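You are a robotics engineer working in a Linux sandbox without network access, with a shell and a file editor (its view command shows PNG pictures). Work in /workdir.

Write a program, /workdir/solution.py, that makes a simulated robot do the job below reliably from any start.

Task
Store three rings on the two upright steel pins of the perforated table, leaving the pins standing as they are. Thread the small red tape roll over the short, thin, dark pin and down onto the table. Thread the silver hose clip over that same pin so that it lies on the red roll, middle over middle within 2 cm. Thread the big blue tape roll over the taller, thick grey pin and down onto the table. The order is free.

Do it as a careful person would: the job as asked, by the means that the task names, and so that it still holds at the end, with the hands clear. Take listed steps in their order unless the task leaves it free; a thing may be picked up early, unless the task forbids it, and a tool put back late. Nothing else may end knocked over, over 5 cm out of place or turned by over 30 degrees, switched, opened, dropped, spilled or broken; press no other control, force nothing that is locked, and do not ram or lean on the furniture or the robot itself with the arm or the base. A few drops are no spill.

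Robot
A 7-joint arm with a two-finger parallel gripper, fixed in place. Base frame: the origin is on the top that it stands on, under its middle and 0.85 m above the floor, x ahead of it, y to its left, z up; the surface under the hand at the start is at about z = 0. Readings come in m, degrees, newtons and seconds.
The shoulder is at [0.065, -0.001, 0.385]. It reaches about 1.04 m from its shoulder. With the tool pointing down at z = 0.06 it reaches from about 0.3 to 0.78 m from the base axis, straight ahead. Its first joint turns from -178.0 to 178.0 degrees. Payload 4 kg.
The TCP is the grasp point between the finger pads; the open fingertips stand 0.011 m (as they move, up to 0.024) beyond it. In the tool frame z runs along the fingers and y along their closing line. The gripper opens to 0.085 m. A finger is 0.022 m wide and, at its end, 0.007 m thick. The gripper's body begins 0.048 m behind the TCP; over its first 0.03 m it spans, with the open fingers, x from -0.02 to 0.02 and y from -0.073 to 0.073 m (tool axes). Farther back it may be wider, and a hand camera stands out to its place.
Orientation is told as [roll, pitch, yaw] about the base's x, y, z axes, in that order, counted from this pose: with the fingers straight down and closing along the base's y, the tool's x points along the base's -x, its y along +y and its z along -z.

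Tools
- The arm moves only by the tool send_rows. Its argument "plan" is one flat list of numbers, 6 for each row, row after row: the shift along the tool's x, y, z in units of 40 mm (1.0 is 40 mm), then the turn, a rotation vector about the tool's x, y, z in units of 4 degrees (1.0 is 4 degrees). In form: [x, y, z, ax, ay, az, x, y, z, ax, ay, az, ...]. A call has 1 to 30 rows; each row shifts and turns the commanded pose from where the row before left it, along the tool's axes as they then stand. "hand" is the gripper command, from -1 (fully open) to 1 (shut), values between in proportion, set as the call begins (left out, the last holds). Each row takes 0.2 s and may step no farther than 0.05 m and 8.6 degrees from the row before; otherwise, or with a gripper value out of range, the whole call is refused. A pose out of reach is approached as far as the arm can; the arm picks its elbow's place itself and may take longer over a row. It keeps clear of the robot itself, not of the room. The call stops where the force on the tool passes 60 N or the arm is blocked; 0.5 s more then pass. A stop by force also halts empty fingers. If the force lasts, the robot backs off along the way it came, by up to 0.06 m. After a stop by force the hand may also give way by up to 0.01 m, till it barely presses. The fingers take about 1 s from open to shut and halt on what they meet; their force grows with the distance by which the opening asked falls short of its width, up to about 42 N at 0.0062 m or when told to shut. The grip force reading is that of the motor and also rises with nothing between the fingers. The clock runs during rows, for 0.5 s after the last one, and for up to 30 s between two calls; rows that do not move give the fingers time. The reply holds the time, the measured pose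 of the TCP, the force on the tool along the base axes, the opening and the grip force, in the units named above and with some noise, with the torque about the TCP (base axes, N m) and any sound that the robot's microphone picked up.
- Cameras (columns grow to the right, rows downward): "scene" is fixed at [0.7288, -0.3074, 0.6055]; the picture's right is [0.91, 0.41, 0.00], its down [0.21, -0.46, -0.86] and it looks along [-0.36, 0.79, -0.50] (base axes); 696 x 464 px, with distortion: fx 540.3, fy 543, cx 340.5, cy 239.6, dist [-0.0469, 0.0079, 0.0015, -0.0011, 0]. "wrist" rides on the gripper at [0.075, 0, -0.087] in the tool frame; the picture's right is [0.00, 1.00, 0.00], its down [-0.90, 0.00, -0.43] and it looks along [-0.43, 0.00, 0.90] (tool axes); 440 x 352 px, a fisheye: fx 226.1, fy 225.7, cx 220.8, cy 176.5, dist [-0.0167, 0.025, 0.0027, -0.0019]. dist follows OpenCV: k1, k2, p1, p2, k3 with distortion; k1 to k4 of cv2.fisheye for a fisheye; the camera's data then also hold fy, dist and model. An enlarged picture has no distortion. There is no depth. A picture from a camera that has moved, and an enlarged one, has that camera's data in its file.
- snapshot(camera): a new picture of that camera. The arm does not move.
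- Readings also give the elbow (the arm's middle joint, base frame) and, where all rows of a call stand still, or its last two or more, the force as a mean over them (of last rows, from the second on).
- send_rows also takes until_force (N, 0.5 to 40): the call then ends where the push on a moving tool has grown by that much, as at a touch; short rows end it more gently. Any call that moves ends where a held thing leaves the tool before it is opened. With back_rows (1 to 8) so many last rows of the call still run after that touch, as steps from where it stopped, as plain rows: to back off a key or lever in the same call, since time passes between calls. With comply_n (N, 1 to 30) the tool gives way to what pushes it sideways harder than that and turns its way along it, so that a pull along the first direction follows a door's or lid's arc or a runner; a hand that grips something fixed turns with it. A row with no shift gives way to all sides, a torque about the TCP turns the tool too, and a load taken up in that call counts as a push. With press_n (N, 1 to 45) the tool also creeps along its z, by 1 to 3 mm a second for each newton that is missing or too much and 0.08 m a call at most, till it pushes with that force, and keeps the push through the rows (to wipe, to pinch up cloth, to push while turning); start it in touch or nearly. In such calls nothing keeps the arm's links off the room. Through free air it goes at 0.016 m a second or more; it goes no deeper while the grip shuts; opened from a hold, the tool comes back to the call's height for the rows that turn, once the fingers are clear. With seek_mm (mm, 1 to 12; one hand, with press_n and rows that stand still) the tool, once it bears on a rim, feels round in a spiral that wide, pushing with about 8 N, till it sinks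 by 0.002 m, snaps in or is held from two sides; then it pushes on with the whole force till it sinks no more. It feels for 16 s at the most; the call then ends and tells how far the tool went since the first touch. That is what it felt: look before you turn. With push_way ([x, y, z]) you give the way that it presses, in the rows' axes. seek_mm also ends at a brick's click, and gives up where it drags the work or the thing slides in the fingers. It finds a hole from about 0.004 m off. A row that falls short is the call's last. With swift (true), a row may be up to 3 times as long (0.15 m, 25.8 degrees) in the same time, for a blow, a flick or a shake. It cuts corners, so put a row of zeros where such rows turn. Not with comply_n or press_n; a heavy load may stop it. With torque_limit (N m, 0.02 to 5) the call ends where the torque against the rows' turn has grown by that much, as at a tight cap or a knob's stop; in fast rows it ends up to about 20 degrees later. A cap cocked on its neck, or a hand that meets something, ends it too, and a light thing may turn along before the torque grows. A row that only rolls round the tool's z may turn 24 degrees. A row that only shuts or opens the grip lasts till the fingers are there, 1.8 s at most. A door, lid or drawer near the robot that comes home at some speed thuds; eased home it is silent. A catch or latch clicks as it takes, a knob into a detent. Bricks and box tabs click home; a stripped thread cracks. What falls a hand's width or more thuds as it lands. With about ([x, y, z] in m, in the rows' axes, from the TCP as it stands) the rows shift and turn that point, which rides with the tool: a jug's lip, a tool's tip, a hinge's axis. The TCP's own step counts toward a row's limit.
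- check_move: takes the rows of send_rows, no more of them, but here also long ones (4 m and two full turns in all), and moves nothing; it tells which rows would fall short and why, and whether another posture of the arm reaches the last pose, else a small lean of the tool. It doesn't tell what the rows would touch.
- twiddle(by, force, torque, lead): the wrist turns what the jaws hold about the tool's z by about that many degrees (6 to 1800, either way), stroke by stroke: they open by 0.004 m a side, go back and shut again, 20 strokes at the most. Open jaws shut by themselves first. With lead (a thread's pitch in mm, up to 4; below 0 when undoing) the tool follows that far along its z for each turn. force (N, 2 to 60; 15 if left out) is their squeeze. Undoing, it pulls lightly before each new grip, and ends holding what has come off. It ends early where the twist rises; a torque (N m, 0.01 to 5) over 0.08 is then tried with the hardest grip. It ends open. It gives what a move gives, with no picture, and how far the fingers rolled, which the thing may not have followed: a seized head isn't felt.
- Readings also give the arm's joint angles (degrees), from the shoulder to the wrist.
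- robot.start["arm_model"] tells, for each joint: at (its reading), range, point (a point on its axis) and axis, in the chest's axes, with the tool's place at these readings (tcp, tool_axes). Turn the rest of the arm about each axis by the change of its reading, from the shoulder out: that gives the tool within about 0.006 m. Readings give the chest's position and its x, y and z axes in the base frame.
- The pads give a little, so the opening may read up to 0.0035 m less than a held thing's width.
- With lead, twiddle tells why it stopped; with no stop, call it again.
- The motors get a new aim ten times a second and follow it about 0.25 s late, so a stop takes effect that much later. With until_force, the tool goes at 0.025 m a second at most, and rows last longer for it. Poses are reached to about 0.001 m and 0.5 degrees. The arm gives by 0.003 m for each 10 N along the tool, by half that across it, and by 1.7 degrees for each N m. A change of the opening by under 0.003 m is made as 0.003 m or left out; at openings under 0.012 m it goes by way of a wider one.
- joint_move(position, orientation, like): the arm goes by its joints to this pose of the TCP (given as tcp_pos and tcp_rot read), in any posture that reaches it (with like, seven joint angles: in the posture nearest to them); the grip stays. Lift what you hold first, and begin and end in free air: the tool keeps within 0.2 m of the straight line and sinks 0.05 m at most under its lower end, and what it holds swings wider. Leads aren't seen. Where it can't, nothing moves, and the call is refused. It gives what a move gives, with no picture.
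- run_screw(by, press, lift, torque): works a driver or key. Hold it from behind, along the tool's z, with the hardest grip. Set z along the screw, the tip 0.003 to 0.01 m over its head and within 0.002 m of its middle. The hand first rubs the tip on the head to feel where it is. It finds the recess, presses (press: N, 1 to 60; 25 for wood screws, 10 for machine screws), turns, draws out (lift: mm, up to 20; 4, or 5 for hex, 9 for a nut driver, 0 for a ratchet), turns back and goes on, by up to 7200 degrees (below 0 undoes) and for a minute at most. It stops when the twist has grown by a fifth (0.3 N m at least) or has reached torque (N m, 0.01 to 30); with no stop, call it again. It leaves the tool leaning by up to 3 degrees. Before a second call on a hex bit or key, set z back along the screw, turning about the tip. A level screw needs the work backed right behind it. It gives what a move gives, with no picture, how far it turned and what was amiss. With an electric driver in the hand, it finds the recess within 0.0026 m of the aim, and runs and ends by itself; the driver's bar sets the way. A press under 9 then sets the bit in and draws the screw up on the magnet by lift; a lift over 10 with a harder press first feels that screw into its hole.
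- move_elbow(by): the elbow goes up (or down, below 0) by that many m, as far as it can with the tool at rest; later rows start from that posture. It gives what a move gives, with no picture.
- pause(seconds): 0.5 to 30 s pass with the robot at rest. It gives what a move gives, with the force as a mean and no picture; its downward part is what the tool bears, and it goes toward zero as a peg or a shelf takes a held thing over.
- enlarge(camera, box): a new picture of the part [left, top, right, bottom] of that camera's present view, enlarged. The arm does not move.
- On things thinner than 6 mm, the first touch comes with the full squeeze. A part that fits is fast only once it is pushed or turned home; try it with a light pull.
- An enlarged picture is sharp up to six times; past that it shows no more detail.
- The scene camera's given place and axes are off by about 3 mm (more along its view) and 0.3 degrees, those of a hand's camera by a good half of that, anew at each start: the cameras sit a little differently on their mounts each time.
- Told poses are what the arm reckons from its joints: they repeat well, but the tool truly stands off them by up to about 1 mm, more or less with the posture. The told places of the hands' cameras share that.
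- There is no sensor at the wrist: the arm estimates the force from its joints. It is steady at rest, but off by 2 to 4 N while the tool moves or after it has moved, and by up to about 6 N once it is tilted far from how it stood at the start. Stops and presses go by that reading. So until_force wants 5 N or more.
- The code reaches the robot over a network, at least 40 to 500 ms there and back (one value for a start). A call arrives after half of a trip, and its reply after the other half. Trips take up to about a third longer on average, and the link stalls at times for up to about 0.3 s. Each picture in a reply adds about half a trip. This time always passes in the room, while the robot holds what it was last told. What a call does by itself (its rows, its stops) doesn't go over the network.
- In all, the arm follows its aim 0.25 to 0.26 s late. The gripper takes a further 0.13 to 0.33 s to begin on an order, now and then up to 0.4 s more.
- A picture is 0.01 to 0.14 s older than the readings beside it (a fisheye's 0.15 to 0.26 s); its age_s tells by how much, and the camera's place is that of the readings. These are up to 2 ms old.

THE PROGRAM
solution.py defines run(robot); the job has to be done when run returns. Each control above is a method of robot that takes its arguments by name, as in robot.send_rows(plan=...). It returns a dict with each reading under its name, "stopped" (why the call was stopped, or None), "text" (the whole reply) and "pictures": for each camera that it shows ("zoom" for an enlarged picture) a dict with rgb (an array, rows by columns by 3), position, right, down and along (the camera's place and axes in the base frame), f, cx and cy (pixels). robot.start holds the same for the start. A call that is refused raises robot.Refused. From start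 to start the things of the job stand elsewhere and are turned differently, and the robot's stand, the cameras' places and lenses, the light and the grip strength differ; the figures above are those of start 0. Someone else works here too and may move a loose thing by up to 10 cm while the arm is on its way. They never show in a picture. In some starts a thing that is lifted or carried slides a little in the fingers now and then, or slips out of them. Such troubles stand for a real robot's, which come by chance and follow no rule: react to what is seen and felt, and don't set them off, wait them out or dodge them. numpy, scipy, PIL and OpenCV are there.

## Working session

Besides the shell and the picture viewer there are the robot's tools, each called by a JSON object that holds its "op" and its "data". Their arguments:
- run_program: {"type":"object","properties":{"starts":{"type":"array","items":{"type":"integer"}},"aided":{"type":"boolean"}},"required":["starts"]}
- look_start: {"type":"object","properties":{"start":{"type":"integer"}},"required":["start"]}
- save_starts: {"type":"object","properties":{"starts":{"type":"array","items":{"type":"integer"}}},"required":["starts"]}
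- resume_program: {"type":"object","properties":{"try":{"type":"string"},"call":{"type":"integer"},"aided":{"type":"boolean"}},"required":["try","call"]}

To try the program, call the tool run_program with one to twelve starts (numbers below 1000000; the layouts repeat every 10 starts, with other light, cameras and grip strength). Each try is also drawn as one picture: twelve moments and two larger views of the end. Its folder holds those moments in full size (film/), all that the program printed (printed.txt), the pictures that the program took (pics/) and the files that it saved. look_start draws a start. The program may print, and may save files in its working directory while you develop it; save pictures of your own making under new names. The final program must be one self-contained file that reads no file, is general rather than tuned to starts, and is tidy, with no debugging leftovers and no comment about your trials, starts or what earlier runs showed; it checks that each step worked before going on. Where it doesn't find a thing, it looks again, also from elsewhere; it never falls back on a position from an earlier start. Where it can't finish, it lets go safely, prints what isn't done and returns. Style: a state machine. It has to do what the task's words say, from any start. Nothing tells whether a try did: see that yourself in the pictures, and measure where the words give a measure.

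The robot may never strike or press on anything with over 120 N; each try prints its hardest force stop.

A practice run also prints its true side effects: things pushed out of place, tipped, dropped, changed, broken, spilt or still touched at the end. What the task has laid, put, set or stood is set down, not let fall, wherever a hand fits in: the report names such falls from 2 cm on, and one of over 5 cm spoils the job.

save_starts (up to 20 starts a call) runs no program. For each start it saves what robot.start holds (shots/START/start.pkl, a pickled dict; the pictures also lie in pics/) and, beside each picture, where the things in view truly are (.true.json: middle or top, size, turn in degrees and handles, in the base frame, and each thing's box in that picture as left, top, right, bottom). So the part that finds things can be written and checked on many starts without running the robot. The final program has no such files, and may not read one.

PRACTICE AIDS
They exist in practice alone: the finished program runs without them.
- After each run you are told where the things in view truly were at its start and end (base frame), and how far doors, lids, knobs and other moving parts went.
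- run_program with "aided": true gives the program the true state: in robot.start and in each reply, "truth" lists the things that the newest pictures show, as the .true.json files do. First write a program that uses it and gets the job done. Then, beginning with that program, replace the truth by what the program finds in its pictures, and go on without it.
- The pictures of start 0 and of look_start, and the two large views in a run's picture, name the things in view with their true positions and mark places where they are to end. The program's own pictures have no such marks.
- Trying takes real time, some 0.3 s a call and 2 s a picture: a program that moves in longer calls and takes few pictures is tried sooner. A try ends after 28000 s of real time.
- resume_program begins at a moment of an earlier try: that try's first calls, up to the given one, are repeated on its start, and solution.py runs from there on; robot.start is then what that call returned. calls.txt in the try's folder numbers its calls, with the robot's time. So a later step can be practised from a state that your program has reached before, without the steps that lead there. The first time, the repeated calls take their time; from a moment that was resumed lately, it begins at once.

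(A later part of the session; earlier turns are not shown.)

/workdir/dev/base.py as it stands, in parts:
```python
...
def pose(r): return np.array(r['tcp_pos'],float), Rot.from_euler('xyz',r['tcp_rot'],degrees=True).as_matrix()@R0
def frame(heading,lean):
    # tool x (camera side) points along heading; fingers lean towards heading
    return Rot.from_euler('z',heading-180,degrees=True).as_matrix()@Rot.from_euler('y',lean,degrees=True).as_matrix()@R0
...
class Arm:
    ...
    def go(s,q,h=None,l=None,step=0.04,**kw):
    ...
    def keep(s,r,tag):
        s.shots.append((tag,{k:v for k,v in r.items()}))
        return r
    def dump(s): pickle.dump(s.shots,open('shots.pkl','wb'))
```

```bash
cd /workdir; ls runs/002_start0 runs/002_start0/pics; cut -c1-700 runs/002_start0/printed.txt | head -70; cat runs/002_start0/calls.txt | cut -c1-150
```

```text
runs/002_start0:
calls.txt
film
film.png
pics
printed.txt
shots.pkl
solution.py

runs/002_start0/pics:
000_scene.json
000_scene.png
000_wrist.json
000_wrist.png
004_wrist.json
004_wrist.png
005_zoom.json
005_zoom.png
006_zoom.json
006_zoom.png
010_wrist.json
010_wrist.png
011_zoom.json
011_zoom.png
014_wrist.json
014_wrist.png
015_zoom.json
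015_zoom.png
017_wrist.json
017_wrist.png
020_zoom.json
020_zoom.png
022_zoom.json
022_zoom.png
dict_keys(['stopped', 'text', 't', 'tcp_pos', 'tcp_rot', 'contact_force', 'moment', 'finger_gap', 'gripper_force', 'joint angles', 'elbow', 'chest position', 'chest axes', 'truth', 'pictures', 'arm_model'])
go [0.0806 0.4209 0.4   ] 180.0 0 -> [0.0802, 0.4207, 0.3998] [0.0, 0.0, 0.0] [80.9, 16.5, -8.2, 88.2, 2.4, 75.4, 90.6] None [-0.1, -0.6, -0.4] 0.0851 []
t: 0.9
tcp_pos: [0.0802, 0.4207, 0.3998]
tcp_rot: [0.0, 0.0, 0.0]
contact_force: [-0.1, -0.6, -0.4]
moment: [0.13, 0.06, -0.1]
finger_gap: 0.0851
gripper_force: 0.1
joint angles: [80.9, 16.5, -8.2, 88.2, 2.4, 75.4, 90.6]
elbow: [0.084, 0.1171, 0.788]
joints allow a turn about the tool's z of: [0.0, -90.0]
chest position: [-0.0001, -0.0001, 0.3849]
chest axes: [[1.0, 0.0, 0.0], [0.0, 1.0, 0.0], [0.0, 0.0, 1.0]]
go [0.5  0.38 0.36] 65 20 -> [0.5012, 0.3793, 0.3599] [-0.2, 20.1, -115.0] [48.7, 27.7, 21.1, 83.6, -25.5, 55.7, 45.6] None [2.4, -1.4, 0.5] 0.0851 []
taken dict_keys(['stopped', 'text', 'taken', 'truth', 'pictures'])
1.65 times; it has an f, cx and cy of its own {'position': array([0.5172, 0.4161, 0.4672]), 'right': array([ 0.9072, -0.4206, -0.0022]), 'down': array([-0.4185, -0.9032,  0.0956]), 'along': array([-0.0422, -0.0857, -0.9954]), 'f': 372.7, 'cx': 221.7, 'cy': 281.5, 'age_s': 0.196, 'rgb': (440, 440, 3)}
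4.58 times; it has an f, cx and cy of its own {'position': array([ 0.7288, -0.3074,  0.6055]), 'right': array([0.9102, 0.4143, 0.    ]), 'down': array([ 0.208 , -0.457 , -0.8648]), 'along': array([-0.3583,  0.7871, -0.5021]), 'f': 2475.2, 'cx': -286.3, 'cy': -93.2, 'age_s': 0.024, 'rgb': (460, 696, 3)}
{'stopped': None, 'text': 'would fall short: row 1 (row 1: joint 4 at its end (1 is at the shoulder); short by 0.07 m and 4.0 degrees; no clear posture reaches the last pose from here; it does with the tool turned by [27.0, -13.0, 0.0] degrees about the base axes)', 'would fall short': 'row 1 (row 1: joint 4 at its end (1 is at the shoulder); short by 0.07 m and 4.0 degrees; no clear posture reaches the last pose from here; it does with the tool turned by [27.0, -13.0, 0.0] degrees about the base axes)', 'truth': [{'name': 'insulating tape', 'centre': [0.542, 0.24, 0.01], 'size': [0.062, 0.062, 0.019], 'yaw': -17.0, 'tilt': 0, 'foot_top_z': [0.0, 0.019]}, {'name': 'short stop pin', 'centre':
{'stopped': None, 'text': 'every row is in reach', 'every row is in reach': '', 'truth': [{'name': 'insulating tape', 'centre': [0.542, 0.24, 0.01], 'size': [0.062, 0.062, 0.019], 'yaw': -17.0, 'tilt': 0, 'foot_top_z': [0.0, 0.019]}, {'name': 'short stop pin', 'centre': [0.5, 0.4, 0.005], 'size': [0.025, 0.025, 0.07], 'yaw': 90.0, 'tilt': 0, 'foot_top_z': [-0.03, 0.04]}, {'name': 'hose clip', 'centre': [0.616, 0.572, 0.006], 'size': [0.042, 0.049, 0.012], 'yaw': -178.0, 'tilt': 0, 'foot_top_z': [0.0, 0.012]}, {'name': 'masking tape', 'centre': [0.635, 0.465, 0.013], 'size': [0.112, 0.112, 0.025], 'yaw': -79.0, 'tilt': 0, 'foot_top_z': [0.0, 0.025]}, {'name': 'long stop pin', 'centre': [0.35,
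go [0.6  0.55 0.1 ] 65 25 -> [0.6, 0.5501, 0.1009] [0.1, 24.8, -115.0] [47.5, 66.7, 14.4, 56.9, -36.3, 38.4, 45.7] None [3.3, -0.6, 2.1] 0.0851 []
go [0.5  0.4  0.12] 60 25 -> [0.4991, 0.3992, 0.1192] [0.2, 25.5, -119.8] [33.7, 47.6, -5.4, 102.3, -41.3, 8.8, 63.4] None [2.8, -0.7, -0.7] 0.0851 []
go [0.542 0.24  0.1  ] 50 0 -> [0.5416, 0.2402, 0.0999] [0.1, -0.2, -130.2] [41.4, 53.8, 25.9, 87.5, -29.2, 45.7, 45.8] None [1.1, -0.6, 1.1] 0.0851 []
go [0.6  0.25 0.12] 114 0 -> [0.6004, 0.2497, 0.119] [-0.1, 0.0, -66.1] [29.9, 55.8, 10.4, 72.5, -10.8, 52.8, 96.5] None [0.0, 0.9, 0.2] 0.0178 []
go [0.6  0.25 0.12] 24 0 -> [0.6003, 0.2505, 0.1208] [-0.3, 0.0, -156.1] [40.3, 58.3, 31.9, 73.2, -32.7, 57.5, 20.7] None [0.6, 0.2, 0.3] 0.0178 []
1 0.9 s send_rows
2 5.1 s send_rows
3 5.3 s snapshot
4 5.5 s enlarge
5 5.8 s enlarge
6 6.0 s check_move
7 6.2 s check_move
8 8.6 s send_rows
9 8.8 s snapshot
10 9.0 s enlarge
11 10.8 s send_rows
12 10.9 s snapshot
13 11.2 s enlarge
14 13.0 s send_rows
15 13.1 s snapshot
16 15.8 s send_rows
17 16.0 s enlarge
18 19.3 s send_rows
19 19.4 s enlarge
```

```bash
cd /workdir; cat > dev/mont.py <<'EOF'
import sys, cv2, numpy as np
def mont(ims,cols=3,w=None):
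    if w: ims=[cv2.resize(i,(w,int(i.shape[0]*w/i.shape[1])),interpolation=cv2.INTER_AREA if w<i.shape[1] else cv2.INTER_CUBIC) for i in ims]
    ims=[cv2.cvtColor(i,cv2.COLOR_GRAY2BGR) if i.ndim==2 else i for i in ims]
    H=max(i.shape[0] for i in ims); W=max(i.shape[1] for i in ims)
    out=np.zeros((H*((len(ims)+cols-1)//cols),W*cols,3),np.uint8)
    for k,i in enumerate(ims):
        r,c=divmod(k,cols); out[r*H:r*H+i.shape[0],c*W:c*W+i.shape[1]]=i
    return out
if __name__=='__main__':
    cv2.imwrite(sys.argv[1],mont([cv2.imread(f) for f in sys.argv[4:]],int(sys.argv[2]),int(sys.argv[3])))
EOF
cd runs/002_start0/pics; python3 ../../../dev/mont.py /tmp/a.png 3 0 004_wrist.png 005_zoom.png 010_wrist.png 011_zoom.png 014_wrist.png 015_zoom.png 017_wrist.png; python3 ../../../dev/mont.py /tmp/b.png 3 0 006_zoom.png 020_zoom.png 022_zoom.png; cat 011_zoom.json 010_wrist.json
```

```text
{"position": [0.6124, 0.5779, 0.2104], "right": [0.9052, -0.425, 0.0017], "down": [-0.425, -0.9051, 0.0128], "along": [-0.0039, -0.0122, -0.9999], "f": 873.7, "cx": 223.0, "cy": 221.8, "age_s": 0.2}{"position": [0.6125, 0.578, 0.2105], "right": [0.9052, -0.4249, 0.0014], "down": [-0.4249, -0.9051, 0.014], "along": [-0.0047, -0.0132, -0.9999], "f": 226.1, "cx": 220.8, "cy": 176.5, "fy": 225.7, "dist": [-0.0167, 0.025, 0.0027, -0.0019], "model": "fisheye", "age_s": 0.191}
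```

View /tmp/a.png

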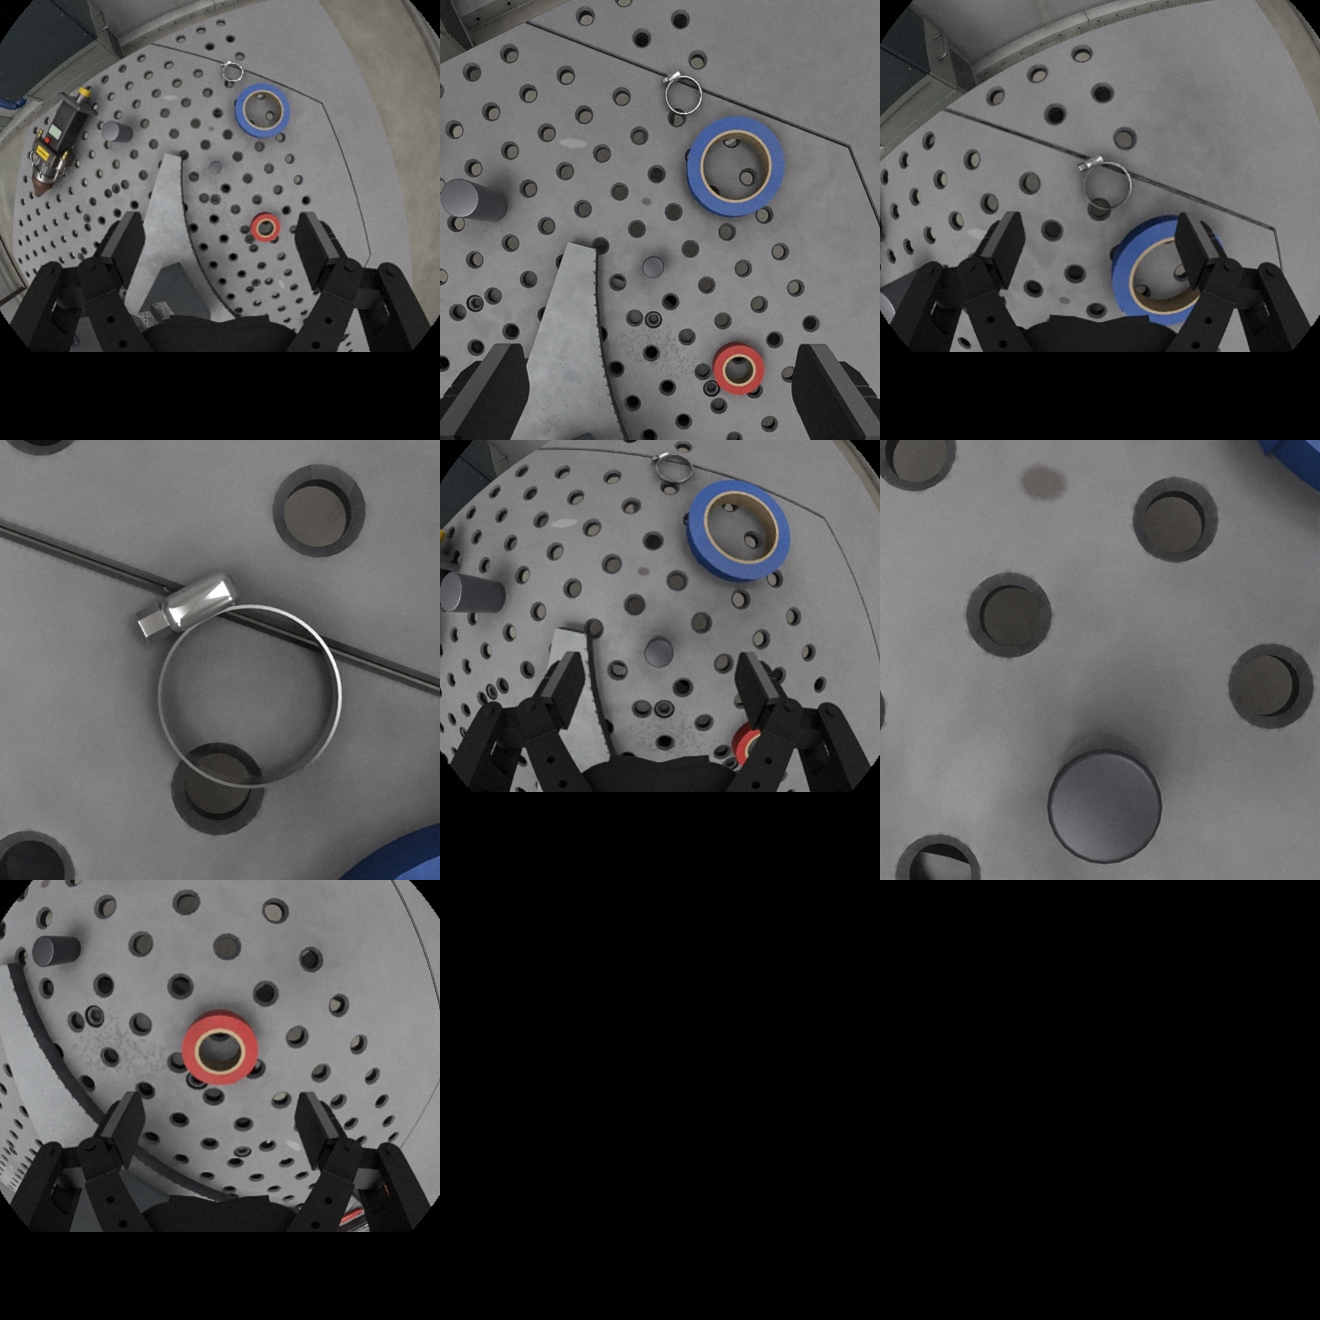

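View /tmp/b.png

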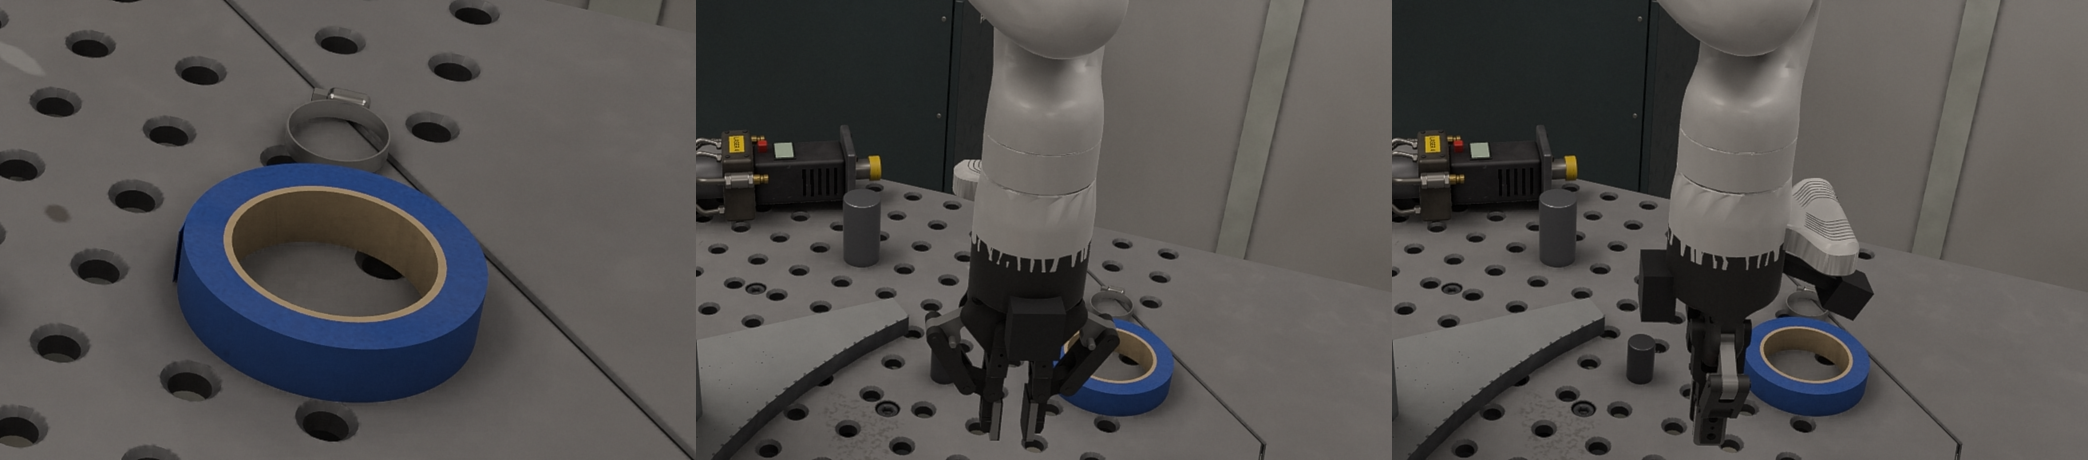

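```bash
cd /workdir; cat > dev/cam.py <<'EOF'
import numpy as np, cv2
def project(c,P):
    d=np.asarray(P,float)-c['position']
    x,y,z=d@c['right'],d@c['down'],d@c['along']
    k=c.get('dist')
    if c.get('model')=='fisheye':
        r=np.hypot(x,y)+1e-12; t=np.arctan2(r,z); t2=t*t
        s=t*(1+t2*(k[0]+t2*(k[1]+t2*(k[2]+t2*k[3]))))/r
        x,y=x*s,y*s
    else:
        z=np.maximum(z,1e-3); x,y=x/z,y/z
        if k is not None:
            r2=np.minimum(x*x+y*y,2); s=1+r2*(k[0]+r2*(k[1]+r2*k[4]))
            x,y=x*s+2*k[2]*x*y+k[3]*(r2+2*x*x),y*s+k[2]*(r2+2*y*y)+2*k[3]*x*y
    return np.stack([c['f']*x+c['cx'],c.get('fy',c['f'])*y+c['cy']],-1)
def plane(c,o,a,b,half,res):
    g=np.arange(-half,half+res/2,res); A,B=np.meshgrid(g,g)
    uv=project(c,np.asarray(o)+A[...,None]*np.asarray(a)+B[...,None]*np.asarray(b)).astype(np.float32)
    return cv2.remap(c['rgb'],uv[...,0],uv[...,1],cv2.INTER_CUBIC)
def grid(im,res,step=0.01):
    im=im.copy(); n=im.shape[0]; m=n//2; s=step/res; o=im.copy()
    for k in range(-int(m/s),int(m/s)+1):
        v=int(round(m+k*s)); col=(255,255,0) if k==0 else (0,255,0) if k%5==0 else (0,160,255)
        o[v,:]=col; o[:,v]=col
    return cv2.addWeighted(im,.7,o,.3,0)
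EOF
cat > dev/t1.py <<'EOF'
import pickle,sys; sys.path.insert(0,'dev')
from cam import *; from mont import mont; from base import *
S=[list(r['pictures'].values())[0] for t,r in pickle.load(open('runs/002_start0/shots.pkl','rb'))]
ims=[]
ims.append(grid(plane(S[4],[.616,.572,.012],[1,0,0],[0,-1,0],.04,.000125),.000125))
ims.append(grid(plane(S[7],[.542,.24,.019],[1,0,0],[0,-1,0],.04,.000125),.000125))
ims.append(grid(plane(S[5],[.635,.465,.025],[1,0,0],[0,-1,0],.08,.00025),.00025))
g=lambda im: (255*(im/255.)**.5).astype(np.uint8)
R=frame(114,0); ims.append(grid(g(plane(S[8],np.array([.6004,.2497,.119])-R[:,2]*.05,R[:,1],R[:,2],.096,.0003)),.0003))
R=frame(24,0); ims.append(grid(g(plane(S[9],np.array([.6003,.2505,.1208])-R[:,2]*.05,R[:,0],R[:,2],.12,.000375)),.000375))
ims.append(grid(plane(S[0],[.5,.4,.02],[1,0,0],[0,-1,0],.32,.001),.001,.02))
cv2.imwrite('/tmp/a.png',mont(ims,3)[...,::-1])
EOF
python3 dev/t1.py
```

```text
(no output)
```

View /tmp/a.png

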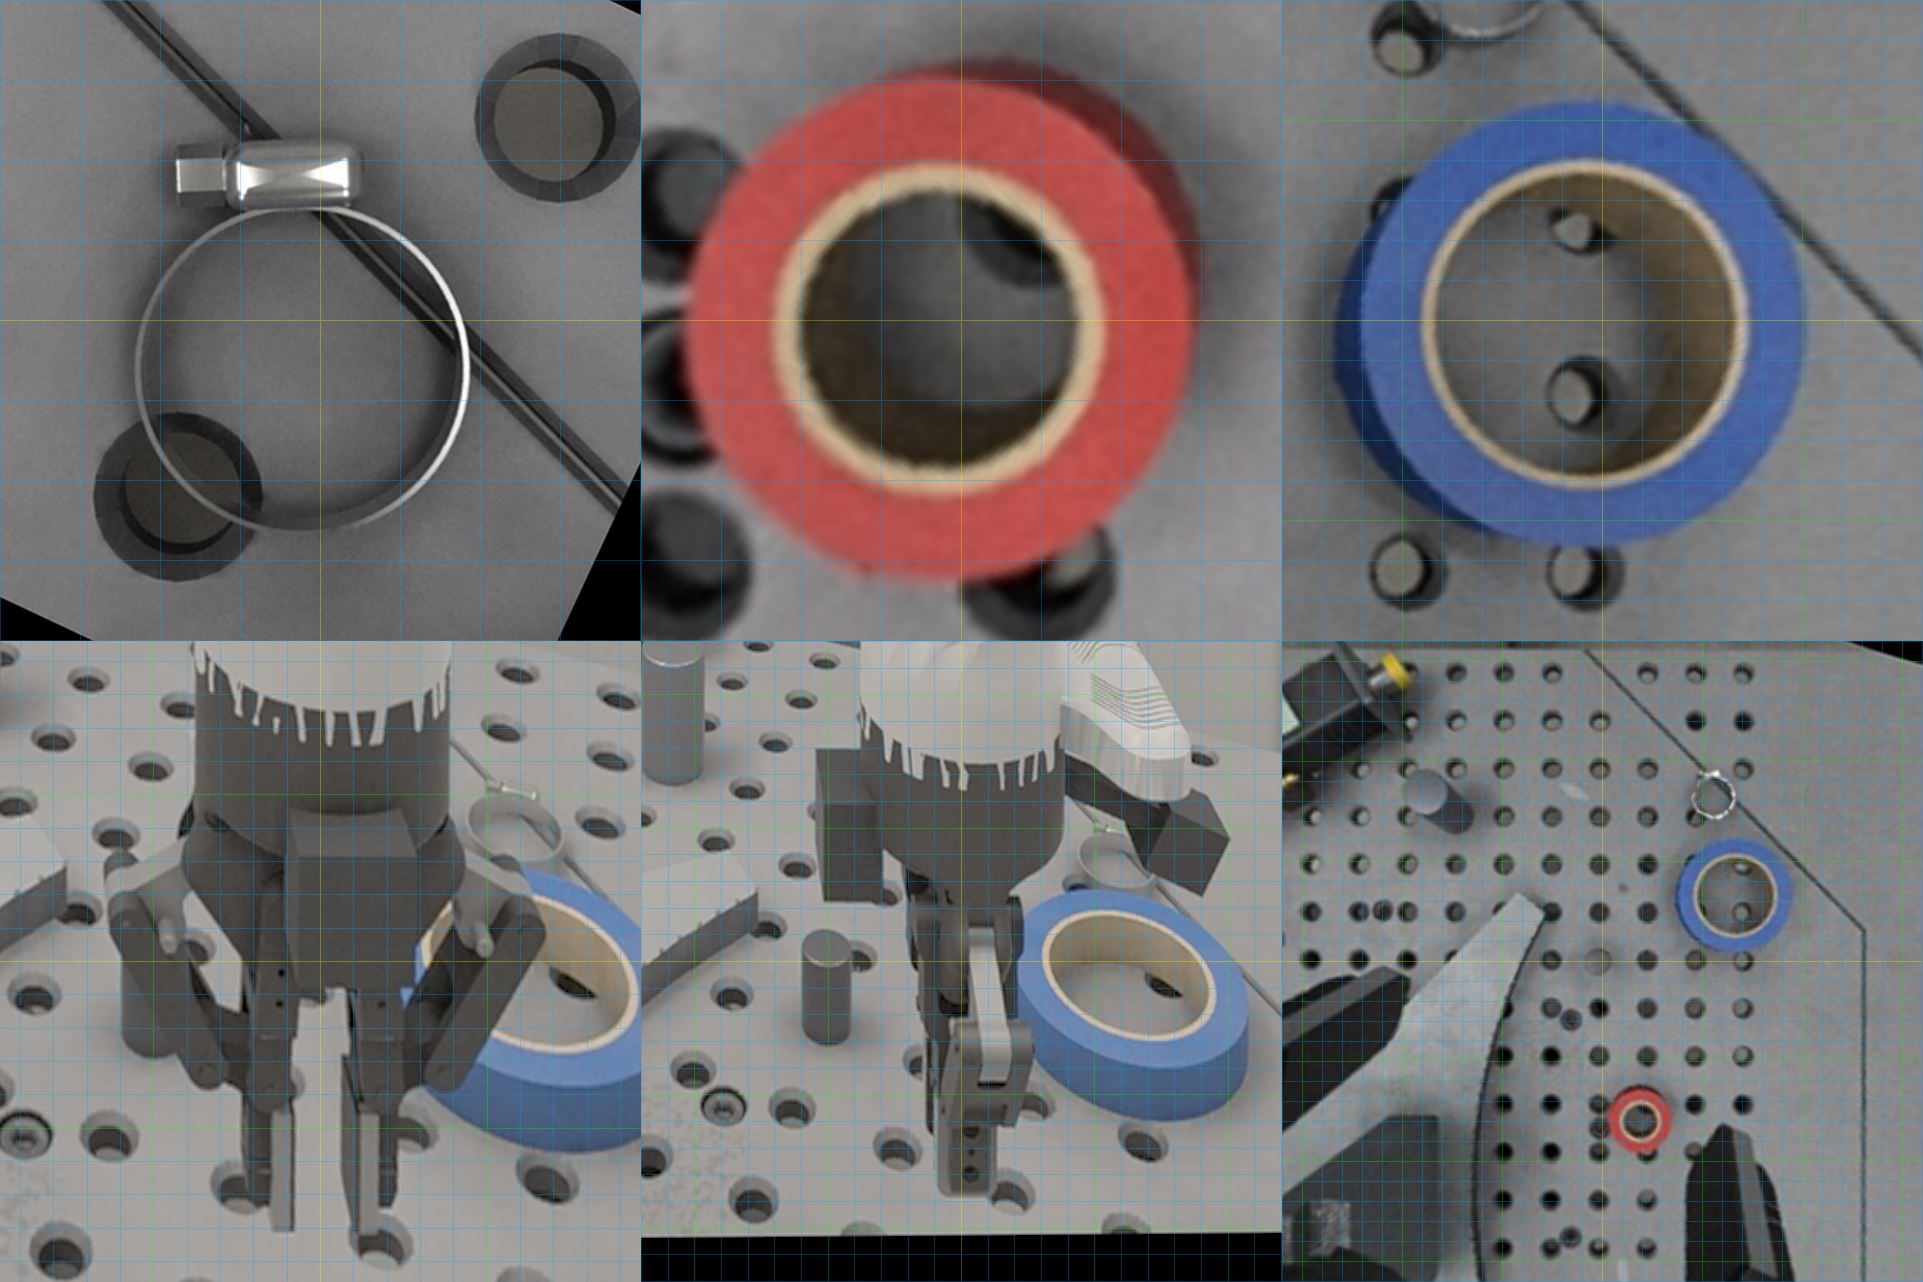

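```bash
cd /workdir; cat > dev/t2.py <<'EOF'
import sys; sys.path.insert(0,'dev')
from base import *
def tipz(g): return 0.011+np.sqrt(.0575**2-(g/2-.0055)**2)-.044
def finger(g):
    t=tipz(g); h=g/2
    O=np.array([(0.011,h,t),(0.011,h+.008,t),(0.011,h+.015,t-.008),(0.0135,h+.016,t-.03),(0.0135,h+.033,t-.046),(0.0135,h+.034,t-.055),(0.008,h+.036,t-.057),(0.008,.068+.05*g,-.066-.15*g),(0.02,.04,-.09)])
    P=np.vstack([np.linspace(a,b,8) for a,b in zip(O,O[1:])])
    return np.vstack([P*[sx,sy,1] for sx in(-1,-.5,0,.5,1) for sy in(-1,1)])
for lean in (0,15,20,25,30,35,40,45):
  for low in (0.003,0.007,0.011):
    R=frame(0,lean); th=np.radians(lean); g=.021
    corner=R@np.array([-.011,0,tipz(g)])
    back=-(0.025-low)*np.tan(th); front=min(.022*np.cos(th),(0.025-low)/max(np.tan(th),1e-6))
    mid=(back+front)/2
    tcp=np.array([-mid,-0.046,low])-corner
    P=np.vstack([finger(g),finger(g+.008)])@R.T+tcp
    best=(-1,)
    for ox in np.arange(-.018,.0181,.001):
        for oy in np.arange(-.018,.0181,.001):
            c1=.018-np.hypot(ox,oy)
            if c1<0: continue
            d=np.hypot(P[:,0]-ox,P[:,1]-oy)-.02; dz=P[:,2]-.075
            c2=np.where((d<0)&(dz<0),np.maximum(d,dz),np.hypot(np.maximum(d,0),np.maximum(dz,0))).min()
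            if min(c1,c2)>best[0]: best=(min(c1,c2),ox,oy)
    print(lean,low,np.round(np.array(best)*1000,1), 'mid',round(mid*1000,1))
EOF
python3 dev/t2.py
```

```text
0 0.003 [-9.2 -8.  16. ] mid 11.0
0 0.007 [-7.3 -2.  17. ] mid 11.0
0 0.011 [-6.8 -2.  17. ] mid 11.0
15 0.003 [-5.1  8.  16. ] mid 7.7
15 0.007 [-4.9  8.  16. ] mid 8.2
15 0.011 [-4.7  8.  16. ] mid 8.7
20 0.003 [-3.5 16.   8. ] mid 6.3
20 0.007 [-2.8 16.   8. ] mid 7.1
20 0.011 [-2.1 17.   5. ] mid 7.8
25 0.003 [-0.6 16.   8. ] mid 4.8
25 0.007 [ 0.1 16.   8. ] mid 5.8
25 0.011 [ 0.5 17.   4. ] mid 6.7
30 0.003 [ 1. 15.  8.] mid 3.2
30 0.007 [ 1.4 15.   7. ] mid 4.3
30 0.011 [ 1.9 15.   5. ] mid 5.5
35 0.003 [ 2. 13.  9.] mid 1.3
35 0.007 [ 2.7 13.   8. ] mid 2.7
35 0.011 [ 3.2 13.   7. ] mid 4.1
40 0.003 [ 3. 12.  9.] mid -0.8
40 0.007 [ 3.6 12.   8. ] mid 0.9
40 0.011 [ 4.4 11.   8. ] mid 2.5
45 0.003 [ 3.6 11.   9. ] mid -3.2
45 0.007 [ 4.4 10.   9. ] mid -1.2
45 0.011 [4.6 9.  9. ] mid 0.0
```

```bash
cd /workdir; cat dev/base.py > solution.py; cat dev/cam.py >> solution.py; cat >> solution.py <<'EOF'
def zoom(robot,cam,view,P,r):
    P=np.array(P,float); n=P-view['position']; n/=np.linalg.norm(n)
    a=np.cross(n,view['down']); a/=np.linalg.norm(a); b=np.cross(n,a)
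    uv=project(view,np.array([P+r*a,P-r*a,P+r*b,P-r*b]))
    H,W=view['rgb'].shape[:2]
    lo=np.clip(uv.min(0),0,[W,H]); hi=np.clip(uv.max(0),0,[W,H])
    return robot.enlarge(camera=cam,box=[int(lo[0]),int(lo[1]),int(hi[0]),int(hi[1])])
def run(robot):
    a=Arm(robot)
    a.keep(robot.start,'start')
    T={t['name']:t for t in robot.start['truth']}
    p,R=pose(a.last)
    a.go([p[0],p[1],0.38])
    for az in (8,22,36,50,64):
        c=np.array([np.cos(np.radians(az)),np.sin(np.radians(az)),0])
        a.go(np.array([.06,0,.36])+c*.44,az,22)
        r=a.keep(robot.snapshot(camera='wrist'),f'survey{az}')
        T.update({t['name']:t for t in r['truth']})
        r=a.keep(robot.enlarge(camera='wrist',box=[100,20,340,230]),f'zoom{az}')
    sc=robot.start['pictures']['scene']
    a.keep(robot.snapshot(camera='scene'),'scene')
    a.keep(zoom(robot,'scene',sc,[.5,.53,0],.2),'scenezoom')
    for name in ('long stop pin','hose clip','masking tape','short stop pin','insulating tape'):
        t=T[name]; c=np.array(t['centre']); c[2]=t['foot_top_z'][1]
        az=np.degrees(np.arctan2(c[1],c[0]-.06)); rr=np.hypot(c[1],c[0]-.06)
        lean=25 if rr>.68 else 10
        u=np.array([np.cos(np.radians(az)),np.sin(np.radians(az)),0])
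        a.go(c*[1,1,0]-u*.05+[0,0,.14],az+10,lean)
        r=a.keep(robot.snapshot(camera='wrist'),'near '+name)
        a.keep(zoom(robot,'wrist',r['pictures']['wrist'],c,t['size'][0]/2+.03),'close '+name)
    p,R=pose(a.last)
    for k in range(3):
        r=robot.send_rows(plan=[0]*6); print(r['tcp_pos'],r['tcp_rot'])
    for k in range(6):
        r=robot.send_rows(plan=[(-1)**k*.8,0,0,0,0,0]); print(r['tcp_pos'],r['tcp_rot'],r['contact_force'])
    a.shots.append(('truth',T))
    a.dump()
EOF
```

```text
(no output)
```

{"op": "run_program", "data": {"starts": [0,1,2,3,4,5,6,7,8,9], "aided": true}}

```text
start 0: the program ran to its end; ended at 35 s after 42 calls; force stops 0; side effects: none; picture: runs/003_start0/film.png
truly, at the start (base frame, m): insulating tape middle [0.542, 0.24, 0.01], turned -17.0 degrees; short stop pin middle [0.5, 0.4, 0.005], turned 90.0 degrees; hose clip middle [0.616, 0.572, 0.006], turned -178.0 degrees; masking tape middle [0.635, 0.465, 0.013], turned -79.0 degrees; long stop pin middle [0.35, 0.55, 0.023], turned 90.0 degrees; worn copper nozzle middle [0.091, 0.543, 0.04], turned -59.0 degrees; flange nut middle [0.05, 0.25, 0.052], turned 90.0 degrees; touch sensor switch middle [0.196, 0.614, 0.072], slid to 0.0 (shut 0.0, open 0.012); strap clamp middle [0.041, 0.248, 0.014], turned 102.0 degrees; laser cladding head middle [0.214, 0.617, 0.042], turned -59.0 degrees; grey metal block middle [0.315, 0.166, 0.144], turned 90.0 degrees
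truly, at the end (base frame, m): insulating tape middle [0.542, 0.24, 0.01], turned -17.0 degrees; short stop pin middle [0.5, 0.4, 0.005], turned 90.0 degrees; hose clip middle [0.616, 0.572, 0.006], turned -178.0 degrees; masking tape middle [0.635, 0.465, 0.013], turned -79.0 degrees; long stop pin middle [0.35, 0.55, 0.023], turned 90.0 degrees; grey metal block middle [0.315, 0.166, 0.144], turned 90.0 degrees; steel base plate middle [0.284, 0.169, 0.01], turned 90.0 degrees; nozzle tray middle [0.59, -0.16, 0.007], turned 92.0 degrees; new copper nozzle middle [0.591, -0.205, 0.033], turned 90.0 degrees
truly, parts that move: touch sensor switch slides from 0 (shut) to 12 (open) mm: 0 at the start, 0 to 0 on the way, 0 at the end
go [0.0806 0.4209 0.38  ] 180.0 0 -> [0.0809, 0.4207, 0.3798] [-0.1, 0.1, 0.0] [83.8, 17.1, -4.2, 91.1, 1.2, 71.9, 91.8] None [0.5, 0.4, -0.2] 0.0851 []
go [0.49571795 0.06123616 0.36      ] 8 22 -> [0.496, 0.0609, 0.3603] [-0.5, 22.1, -172.3] [37.6, 7.1, 34.0, 113.7, -9.0, 38.7, 9.2] None [1.9, -0.8, 0.7] 0.0851 []
go [0.4679609 0.1648269 0.36     ] 22 22 -> [0.467, 0.1656, 0.359] [0.7, 22.0, -157.9] [50.9, 7.1, 31.8, 113.7, -6.2, 38.4, 6.1] None [1.0, -1.2, 1.0] 0.0851 []
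go [0.41596748 0.25862551 0.36      ] 36 22 -> [0.4157, 0.2582, 0.3606] [0.1, 22.0, -143.9] [57.3, 6.7, 24.0, 113.4, -5.5, 38.6, 5.8] None [3.2, -0.3, 1.5] 0.0851 []
go [0.34282655 0.33705955 0.36      ] 50 22 -> [0.3426, 0.3371, 0.361] [-0.1, 22.1, -129.7] [64.4, 6.6, 16.4, 113.2, -4.2, 38.4, 4.7] None [2.7, -0.1, 0.7] 0.0851 []
go [0.2528833  0.39546938 0.36      ] 64 22 -> [0.2529, 0.395, 0.3606] [0.0, 22.1, -116.0] [71.5, 6.6, 8.8, 113.1, -2.3, 38.3, 2.6] None [2.6, -0.1, 0.0] 0.0851 []
go [0.32667954 0.50577154 0.14      ] 72.19854122006588 10 -> [0.3264, 0.5061, 0.1395] [-0.2, 9.7, -108.1] [63.7, 46.5, 4.5, 90.4, -9.6, 34.0, 18.6] None [2.6, -1.8, -0.2] 0.0851 []
go [0.58114966 0.53614677 0.14      ] 55.81265159425374 25 -> [0.5818, 0.5363, 0.1406] [-0.4, 25.1, -124.2] [44.6, 59.2, 2.8, 65.6, -15.4, 31.5, 23.7] None [3.7, -1.7, 1.6] 0.0851 []
go [0.59612202 0.43355954 0.14      ] 48.96231747857712 25 -> [0.5947, 0.4345, 0.1402] [0.4, 25.2, -130.7] [37.5, 52.6, 1.3, 81.8, -16.0, 21.6, 25.8] None [3.2, -2.0, -1.3] 0.0851 []
go [0.463003   0.36636636 0.14      ] 52.27368900609374 10 -> [0.4641, 0.3657, 0.1401] [-0.1, 10.0, -127.8] [45.4, 44.0, 7.2, 96.7, -14.0, 30.5, 23.1] None [2.4, -0.5, 0.0] 0.0851 []
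go [0.49724156 0.21771364 0.14      ] 36.46987555114204 10 -> [0.4959, 0.2188, 0.1399] [-0.1, 10.0, -143.7] [30.0, 39.3, 7.0, 108.5, -16.6, 23.4, 26.1] None [2.2, -0.4, -0.5] 0.0851 []
[0.4963, 0.2177, 0.1398] [-0.2, 10.0, -143.7]
[0.4963, 0.2177, 0.1398] [-0.2, 10.0, -143.7]
[0.4963, 0.2177, 0.1398] [-0.2, 10.0, -143.7]
[0.521, 0.2362, 0.1454] [-0.2, 9.8, -143.7] [1.5, 0.9, -2.2]
[0.4965, 0.218, 0.1402] [-0.2, 10.1, -143.7] [1.1, -0.2, -0.9]
[0.5212, 0.2366, 0.1442] [-0.1, 9.8, -143.7] [1.7, -0.2, 0.1]
[0.4963, 0.2179, 0.1401] [-0.2, 10.2, -143.7] [0.4, -0.8, 0.5]
[0.5211, 0.2358, 0.1446] [-0.1, 9.8, -143.7] [1.7, -0.2, 0.3]
[0.4962, 0.218, 0.14] [-0.2, 10.2, -143.7] [1.7, -1.4, 1.7]

start 1: the program ran to its end; ended at 35 s after 42 calls; force stops 0; side effects: none; picture: runs/003_start1/film.png
truly, at the start (base frame, m): insulating tape middle [0.594, 0.356, 0.01], turned -49.0 degrees; short stop pin middle [0.5, 0.4, 0.005], turned 90.0 degrees; hose clip middle [0.48, 0.566, 0.006], turned 169.0 degrees; masking tape middle [0.609, 0.61, 0.013], turned 144.0 degrees; long stop pin middle [0.35, 0.55, 0.023], turned 90.0 degrees; worn copper nozzle middle [0.091, 0.543, 0.04], turned -59.0 degrees; touch sensor switch middle [0.196, 0.614, 0.072], slid to 0.0 (shut 0.0, open 0.012); flange nut middle [0.05, 0.25, 0.052], turned 90.0 degrees; laser cladding head middle [0.214, 0.617, 0.042], turned -59.0 degrees; strap clamp middle [0.041, 0.248, 0.014], turned 102.0 degrees; grey metal block middle [0.315, 0.166, 0.144], turned 90.0 degrees
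truly, at the end (base frame, m): insulating tape middle [0.594, 0.356, 0.01], turned -49.0 degrees; short stop pin middle [0.5, 0.4, 0.005], turned 90.0 degrees; hose clip middle [0.48, 0.566, 0.006], turned 169.0 degrees; masking tape middle [0.609, 0.61, 0.013], turned 144.0 degrees; long stop pin middle [0.35, 0.55, 0.023], turned 90.0 degrees; grey metal block middle [0.315, 0.166, 0.144], turned 90.0 degrees; steel base plate middle [0.284, 0.169, 0.01], turned 90.0 degrees; fibre dust cap middle [0.309, 0.676, 0.04], turned -59.0 degrees
truly, parts that move: touch sensor switch slides from 0 (shut) to 12 (open) mm: 0 at the start, 0 to 0 on the way, 0 at the end
go [0.0746 0.454  0.38  ] 180.1 0 -> [0.0747, 0.4542, 0.38] [0.2, 0.0, 0.1] [85.0, 21.3, -4.3, 85.0, 1.6, 73.6, 90.6] None [-0.7, 1.1, -0.6] 0.0851 []
go [0.49571795 0.06123616 0.36      ] 8 22 -> [0.4955, 0.0602, 0.3617] [0.0, 22.0, -172.1] [42.6, 7.2, 39.3, 113.7, -9.3, 39.1, 9.6] None [-3.3, 1.9, 1.4] 0.0851 []
go [0.4679609 0.1648269 0.36     ] 22 22 -> [0.4679, 0.1644, 0.3594] [0.3, 22.0, -158.1] [50.1, 7.0, 31.5, 113.7, -6.9, 38.5, 7.0] None [-2.5, 1.2, -0.7] 0.0851 []
go [0.41596748 0.25862551 0.36      ] 36 22 -> [0.4148, 0.2589, 0.3605] [-0.1, 22.1, -143.8] [57.0, 6.6, 23.7, 113.5, -5.8, 38.5, 6.1] None [-2.8, -0.2, 0.4] 0.0851 []
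go [0.34282655 0.33705955 0.36      ] 50 22 -> [0.3434, 0.3369, 0.36] [0.4, 21.8, -129.8] [64.5, 6.8, 16.3, 113.0, -3.4, 38.7, 3.7] None [-1.8, -0.9, 2.0] 0.0851 []
go [0.2528833  0.39546938 0.36      ] 64 22 -> [0.2529, 0.3951, 0.3609] [-0.5, 22.4, -116.1] [75.5, 6.5, 13.6, 113.4, -4.2, 38.1, 4.5] None [-3.1, -0.2, 0.6] 0.0851 []
go [0.32667954 0.50577154 0.14      ] 72.19854122006588 10 -> [0.3271, 0.5058, 0.1403] [0.1, 9.8, -107.9] [65.4, 46.4, 7.2, 90.6, -12.7, 34.2, 21.2] None [-1.2, -1.2, 0.5] 0.0851 []
go [0.4502047  0.52584729 0.14      ] 63.42275702564079 25 -> [0.449, 0.526, 0.1392] [-0.1, 25.1, -116.4] [50.4, 49.6, -0.7, 89.6, -17.1, 17.0, 28.2] None [-1.4, -1.0, 2.1] 0.0851 []
go [0.57555176 0.57283529 0.14      ] 58.01278750418334 25 -> [0.5766, 0.5719, 0.1395] [-0.1, 24.5, -122.0] [47.9, 62.4, 5.1, 57.9, -15.9, 36.6, 22.4] None [-2.1, -0.9, 0.8] 0.0851 []
go [0.463003   0.36636636 0.14      ] 52.27368900609374 10 -> [0.4623, 0.3674, 0.1391] [0.0, 10.6, -127.9] [46.0, 43.9, 7.7, 97.5, -15.1, 29.3, 23.7] None [-1.4, 1.4, -0.9] 0.0851 []
go [0.55239749 0.32826499 0.14      ] 43.690067525979785 10 -> [0.5516, 0.3291, 0.1403] [0.3, 9.6, -136.2] [39.7, 48.6, 11.7, 86.0, -17.1, 37.6, 24.0] None [-1.5, 0.0, 1.5] 0.0851 []
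[0.5517, 0.3277, 0.14] [0.3, 9.6, -136.2]
[0.5516, 0.3278, 0.1402] [0.3, 9.6, -136.2]
[0.5516, 0.3278, 0.1401] [0.3, 9.6, -136.2]
[0.5752, 0.3495, 0.1453] [0.3, 9.6, -136.3] [-3.6, 0.1, 0.1]
[0.5524, 0.3278, 0.1403] [0.2, 9.9, -136.3] [-1.0, 2.1, 0.7]
[0.5752, 0.3498, 0.146] [0.3, 9.7, -136.3] [-3.6, -0.2, 0.8]
[0.5522, 0.3279, 0.1403] [0.2, 9.9, -136.3] [0.1, 1.9, -1.8]
[0.5744, 0.3496, 0.1451] [0.3, 9.6, -136.3] [-2.0, 0.1, 0.1]
[0.5522, 0.328, 0.1402] [0.3, 9.9, -136.3] [-1.5, -1.2, -0.7]

start 2: the program ran to its end; ended at 44 s after 42 calls; force stops 0; side effects: none; picture: runs/003_start2/film.png
truly, at the start (base frame, m): insulating tape middle [0.588, 0.427, 0.01], turned -147.0 degrees; short stop pin middle [0.5, 0.4, 0.005], turned 90.0 degrees; hose clip middle [0.442, 0.601, 0.006], turned 180.0 degrees; masking tape middle [0.672, 0.287, 0.013], turned -15.0 degrees; long stop pin middle [0.35, 0.55, 0.023], turned 90.0 degrees; grey metal block middle [0.315, 0.166, 0.144], turned 90.0 degrees; steel base plate middle [0.284, 0.169, 0.01], turned 90.0 degrees; nozzle tray middle [0.59, -0.16, 0.007], turned 92.0 degrees; new copper nozzle middle [0.591, -0.205, 0.033], turned 90.0 degrees; dusting brush middle [0.422, -0.268, 0.008], turned -180.0 degrees
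truly, at the end (base frame, m): insulating tape middle [0.588, 0.427, 0.01], turned -147.0 degrees; short stop pin middle [0.5, 0.4, 0.005], turned 90.0 degrees; hose clip middle [0.442, 0.601, 0.006], turned 180.0 degrees; masking tape middle [0.672, 0.287, 0.013], turned -15.0 degrees; long stop pin middle [0.35, 0.55, 0.023], turned 90.0 degrees; grey metal block middle [0.315, 0.166, 0.144], turned 90.0 degrees; steel base plate middle [0.284, 0.169, 0.01], turned 90.0 degrees; fibre dust cap middle [0.309, 0.676, 0.04], turned -59.0 degrees; laser cladding head middle [0.214, 0.617, 0.042], turned -59.0 degrees; touch sensor switch middle [0.196, 0.614, 0.072], slid to 0.0 (shut 0.0, open 0.012)
truly, parts that move: touch sensor switch slides from 0 (shut) to 12 (open) mm: 0 at the start, 0 to 0 on the way, 0 at the end
go [0.4603 0.0164 0.38  ] 180.0 0 -> [0.4603, 0.0155, 0.3809] [0.1, -0.2, 0.0] [-40.2, 24.7, -61.1, 93.6, 22.3, 74.8, 155.4] None [2.2, -0.1, -1.4] 0.0851 []
go [0.49571795 0.06123616 0.36      ] 8 22 -> [0.4956, 0.0618, 0.3594] [-0.1, 22.1, -172.2] [-11.8, 8.0, -22.1, 112.3, 5.8, 38.3, -5.5] None [-0.2, 0.3, 0.5] 0.0851 []
go [0.4679609 0.1648269 0.36     ] 22 22 -> [0.4672, 0.1653, 0.3593] [-0.1, 21.7, -157.8] [-2.8, 8.7, -27.9, 111.8, 7.4, 39.0, -6.7] None [-1.1, -1.8, 0.2] 0.0851 []
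go [0.41596748 0.25862551 0.36      ] 36 22 -> [0.4159, 0.2585, 0.3598] [0.5, 22.0, -143.9] [6.9, 9.2, -33.3, 111.9, 10.5, 38.8, -9.8] None [-0.4, -0.3, 0.6] 0.0851 []
go [0.34282655 0.33705955 0.36      ] 50 22 -> [0.3427, 0.3366, 0.361] [0.0, 21.9, -129.9] [15.7, 9.8, -39.0, 111.5, 11.5, 39.3, -10.5] None [0.4, -1.3, 0.3] 0.0851 []
go [0.2528833  0.39546938 0.36      ] 64 22 -> [0.2528, 0.3959, 0.3609] [0.0, 22.3, -116.0] [25.7, 10.6, -44.0, 111.7, 13.9, 39.0, -12.9] None [0.3, -0.9, 1.0] 0.0851 []
go [0.32667954 0.50577154 0.14      ] 72.19854122006588 10 -> [0.3265, 0.5053, 0.1401] [-0.5, 10.0, -107.7] [43.9, 50.5, -28.8, 89.9, 33.1, 37.7, -14.5] None [0.6, -0.5, 0.0] 0.0851 []
go [0.41517894 0.55880248 0.14      ] 67.55966165313362 25 -> [0.4158, 0.5595, 0.1398] [0.0, 24.7, -112.4] [41.3, 53.4, -24.2, 86.5, 36.7, 21.8, -16.4] None [0.1, -1.5, 2.6] 0.0851 []
go [0.62673061 0.26577073 0.14      ] 35.12442855335166 10 -> [0.6245, 0.2636, 0.1406] [-0.2, 10.5, -145.1] [10.8, 54.2, -24.7, 78.4, 26.7, 42.3, -7.9] None [1.1, 2.3, 0.1] 0.0851 []
go [0.463003   0.36636636 0.14      ] 52.27368900609374 10 -> [0.4639, 0.3662, 0.138] [0.2, 9.8, -128.0] [25.2, 47.7, -25.8, 95.6, 32.2, 33.8, -15.7] None [-1.1, -0.2, 1.8] 0.0851 []
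go [0.54912233 0.39555916 0.14      ] 48.962887977521774 10 -> [0.5481, 0.3967, 0.141] [-0.3, 10.2, -130.6] [23.9, 55.6, -27.4, 76.4, 29.3, 44.6, -8.7] None [-1.0, 0.1, 1.7] 0.0851 []
[0.5481, 0.3967, 0.1408] [-0.3, 10.2, -130.6]
[0.5481, 0.3967, 0.1408] [-0.3, 10.2, -130.6]
[0.5481, 0.3967, 0.1408] [-0.3, 10.2, -130.6]
[0.5682, 0.4209, 0.1467] [-0.3, 10.0, -130.6] [-0.8, -1.3, 2.3]
[0.5488, 0.3969, 0.1416] [-0.2, 10.3, -130.7] [0.4, -2.3, 0.8]
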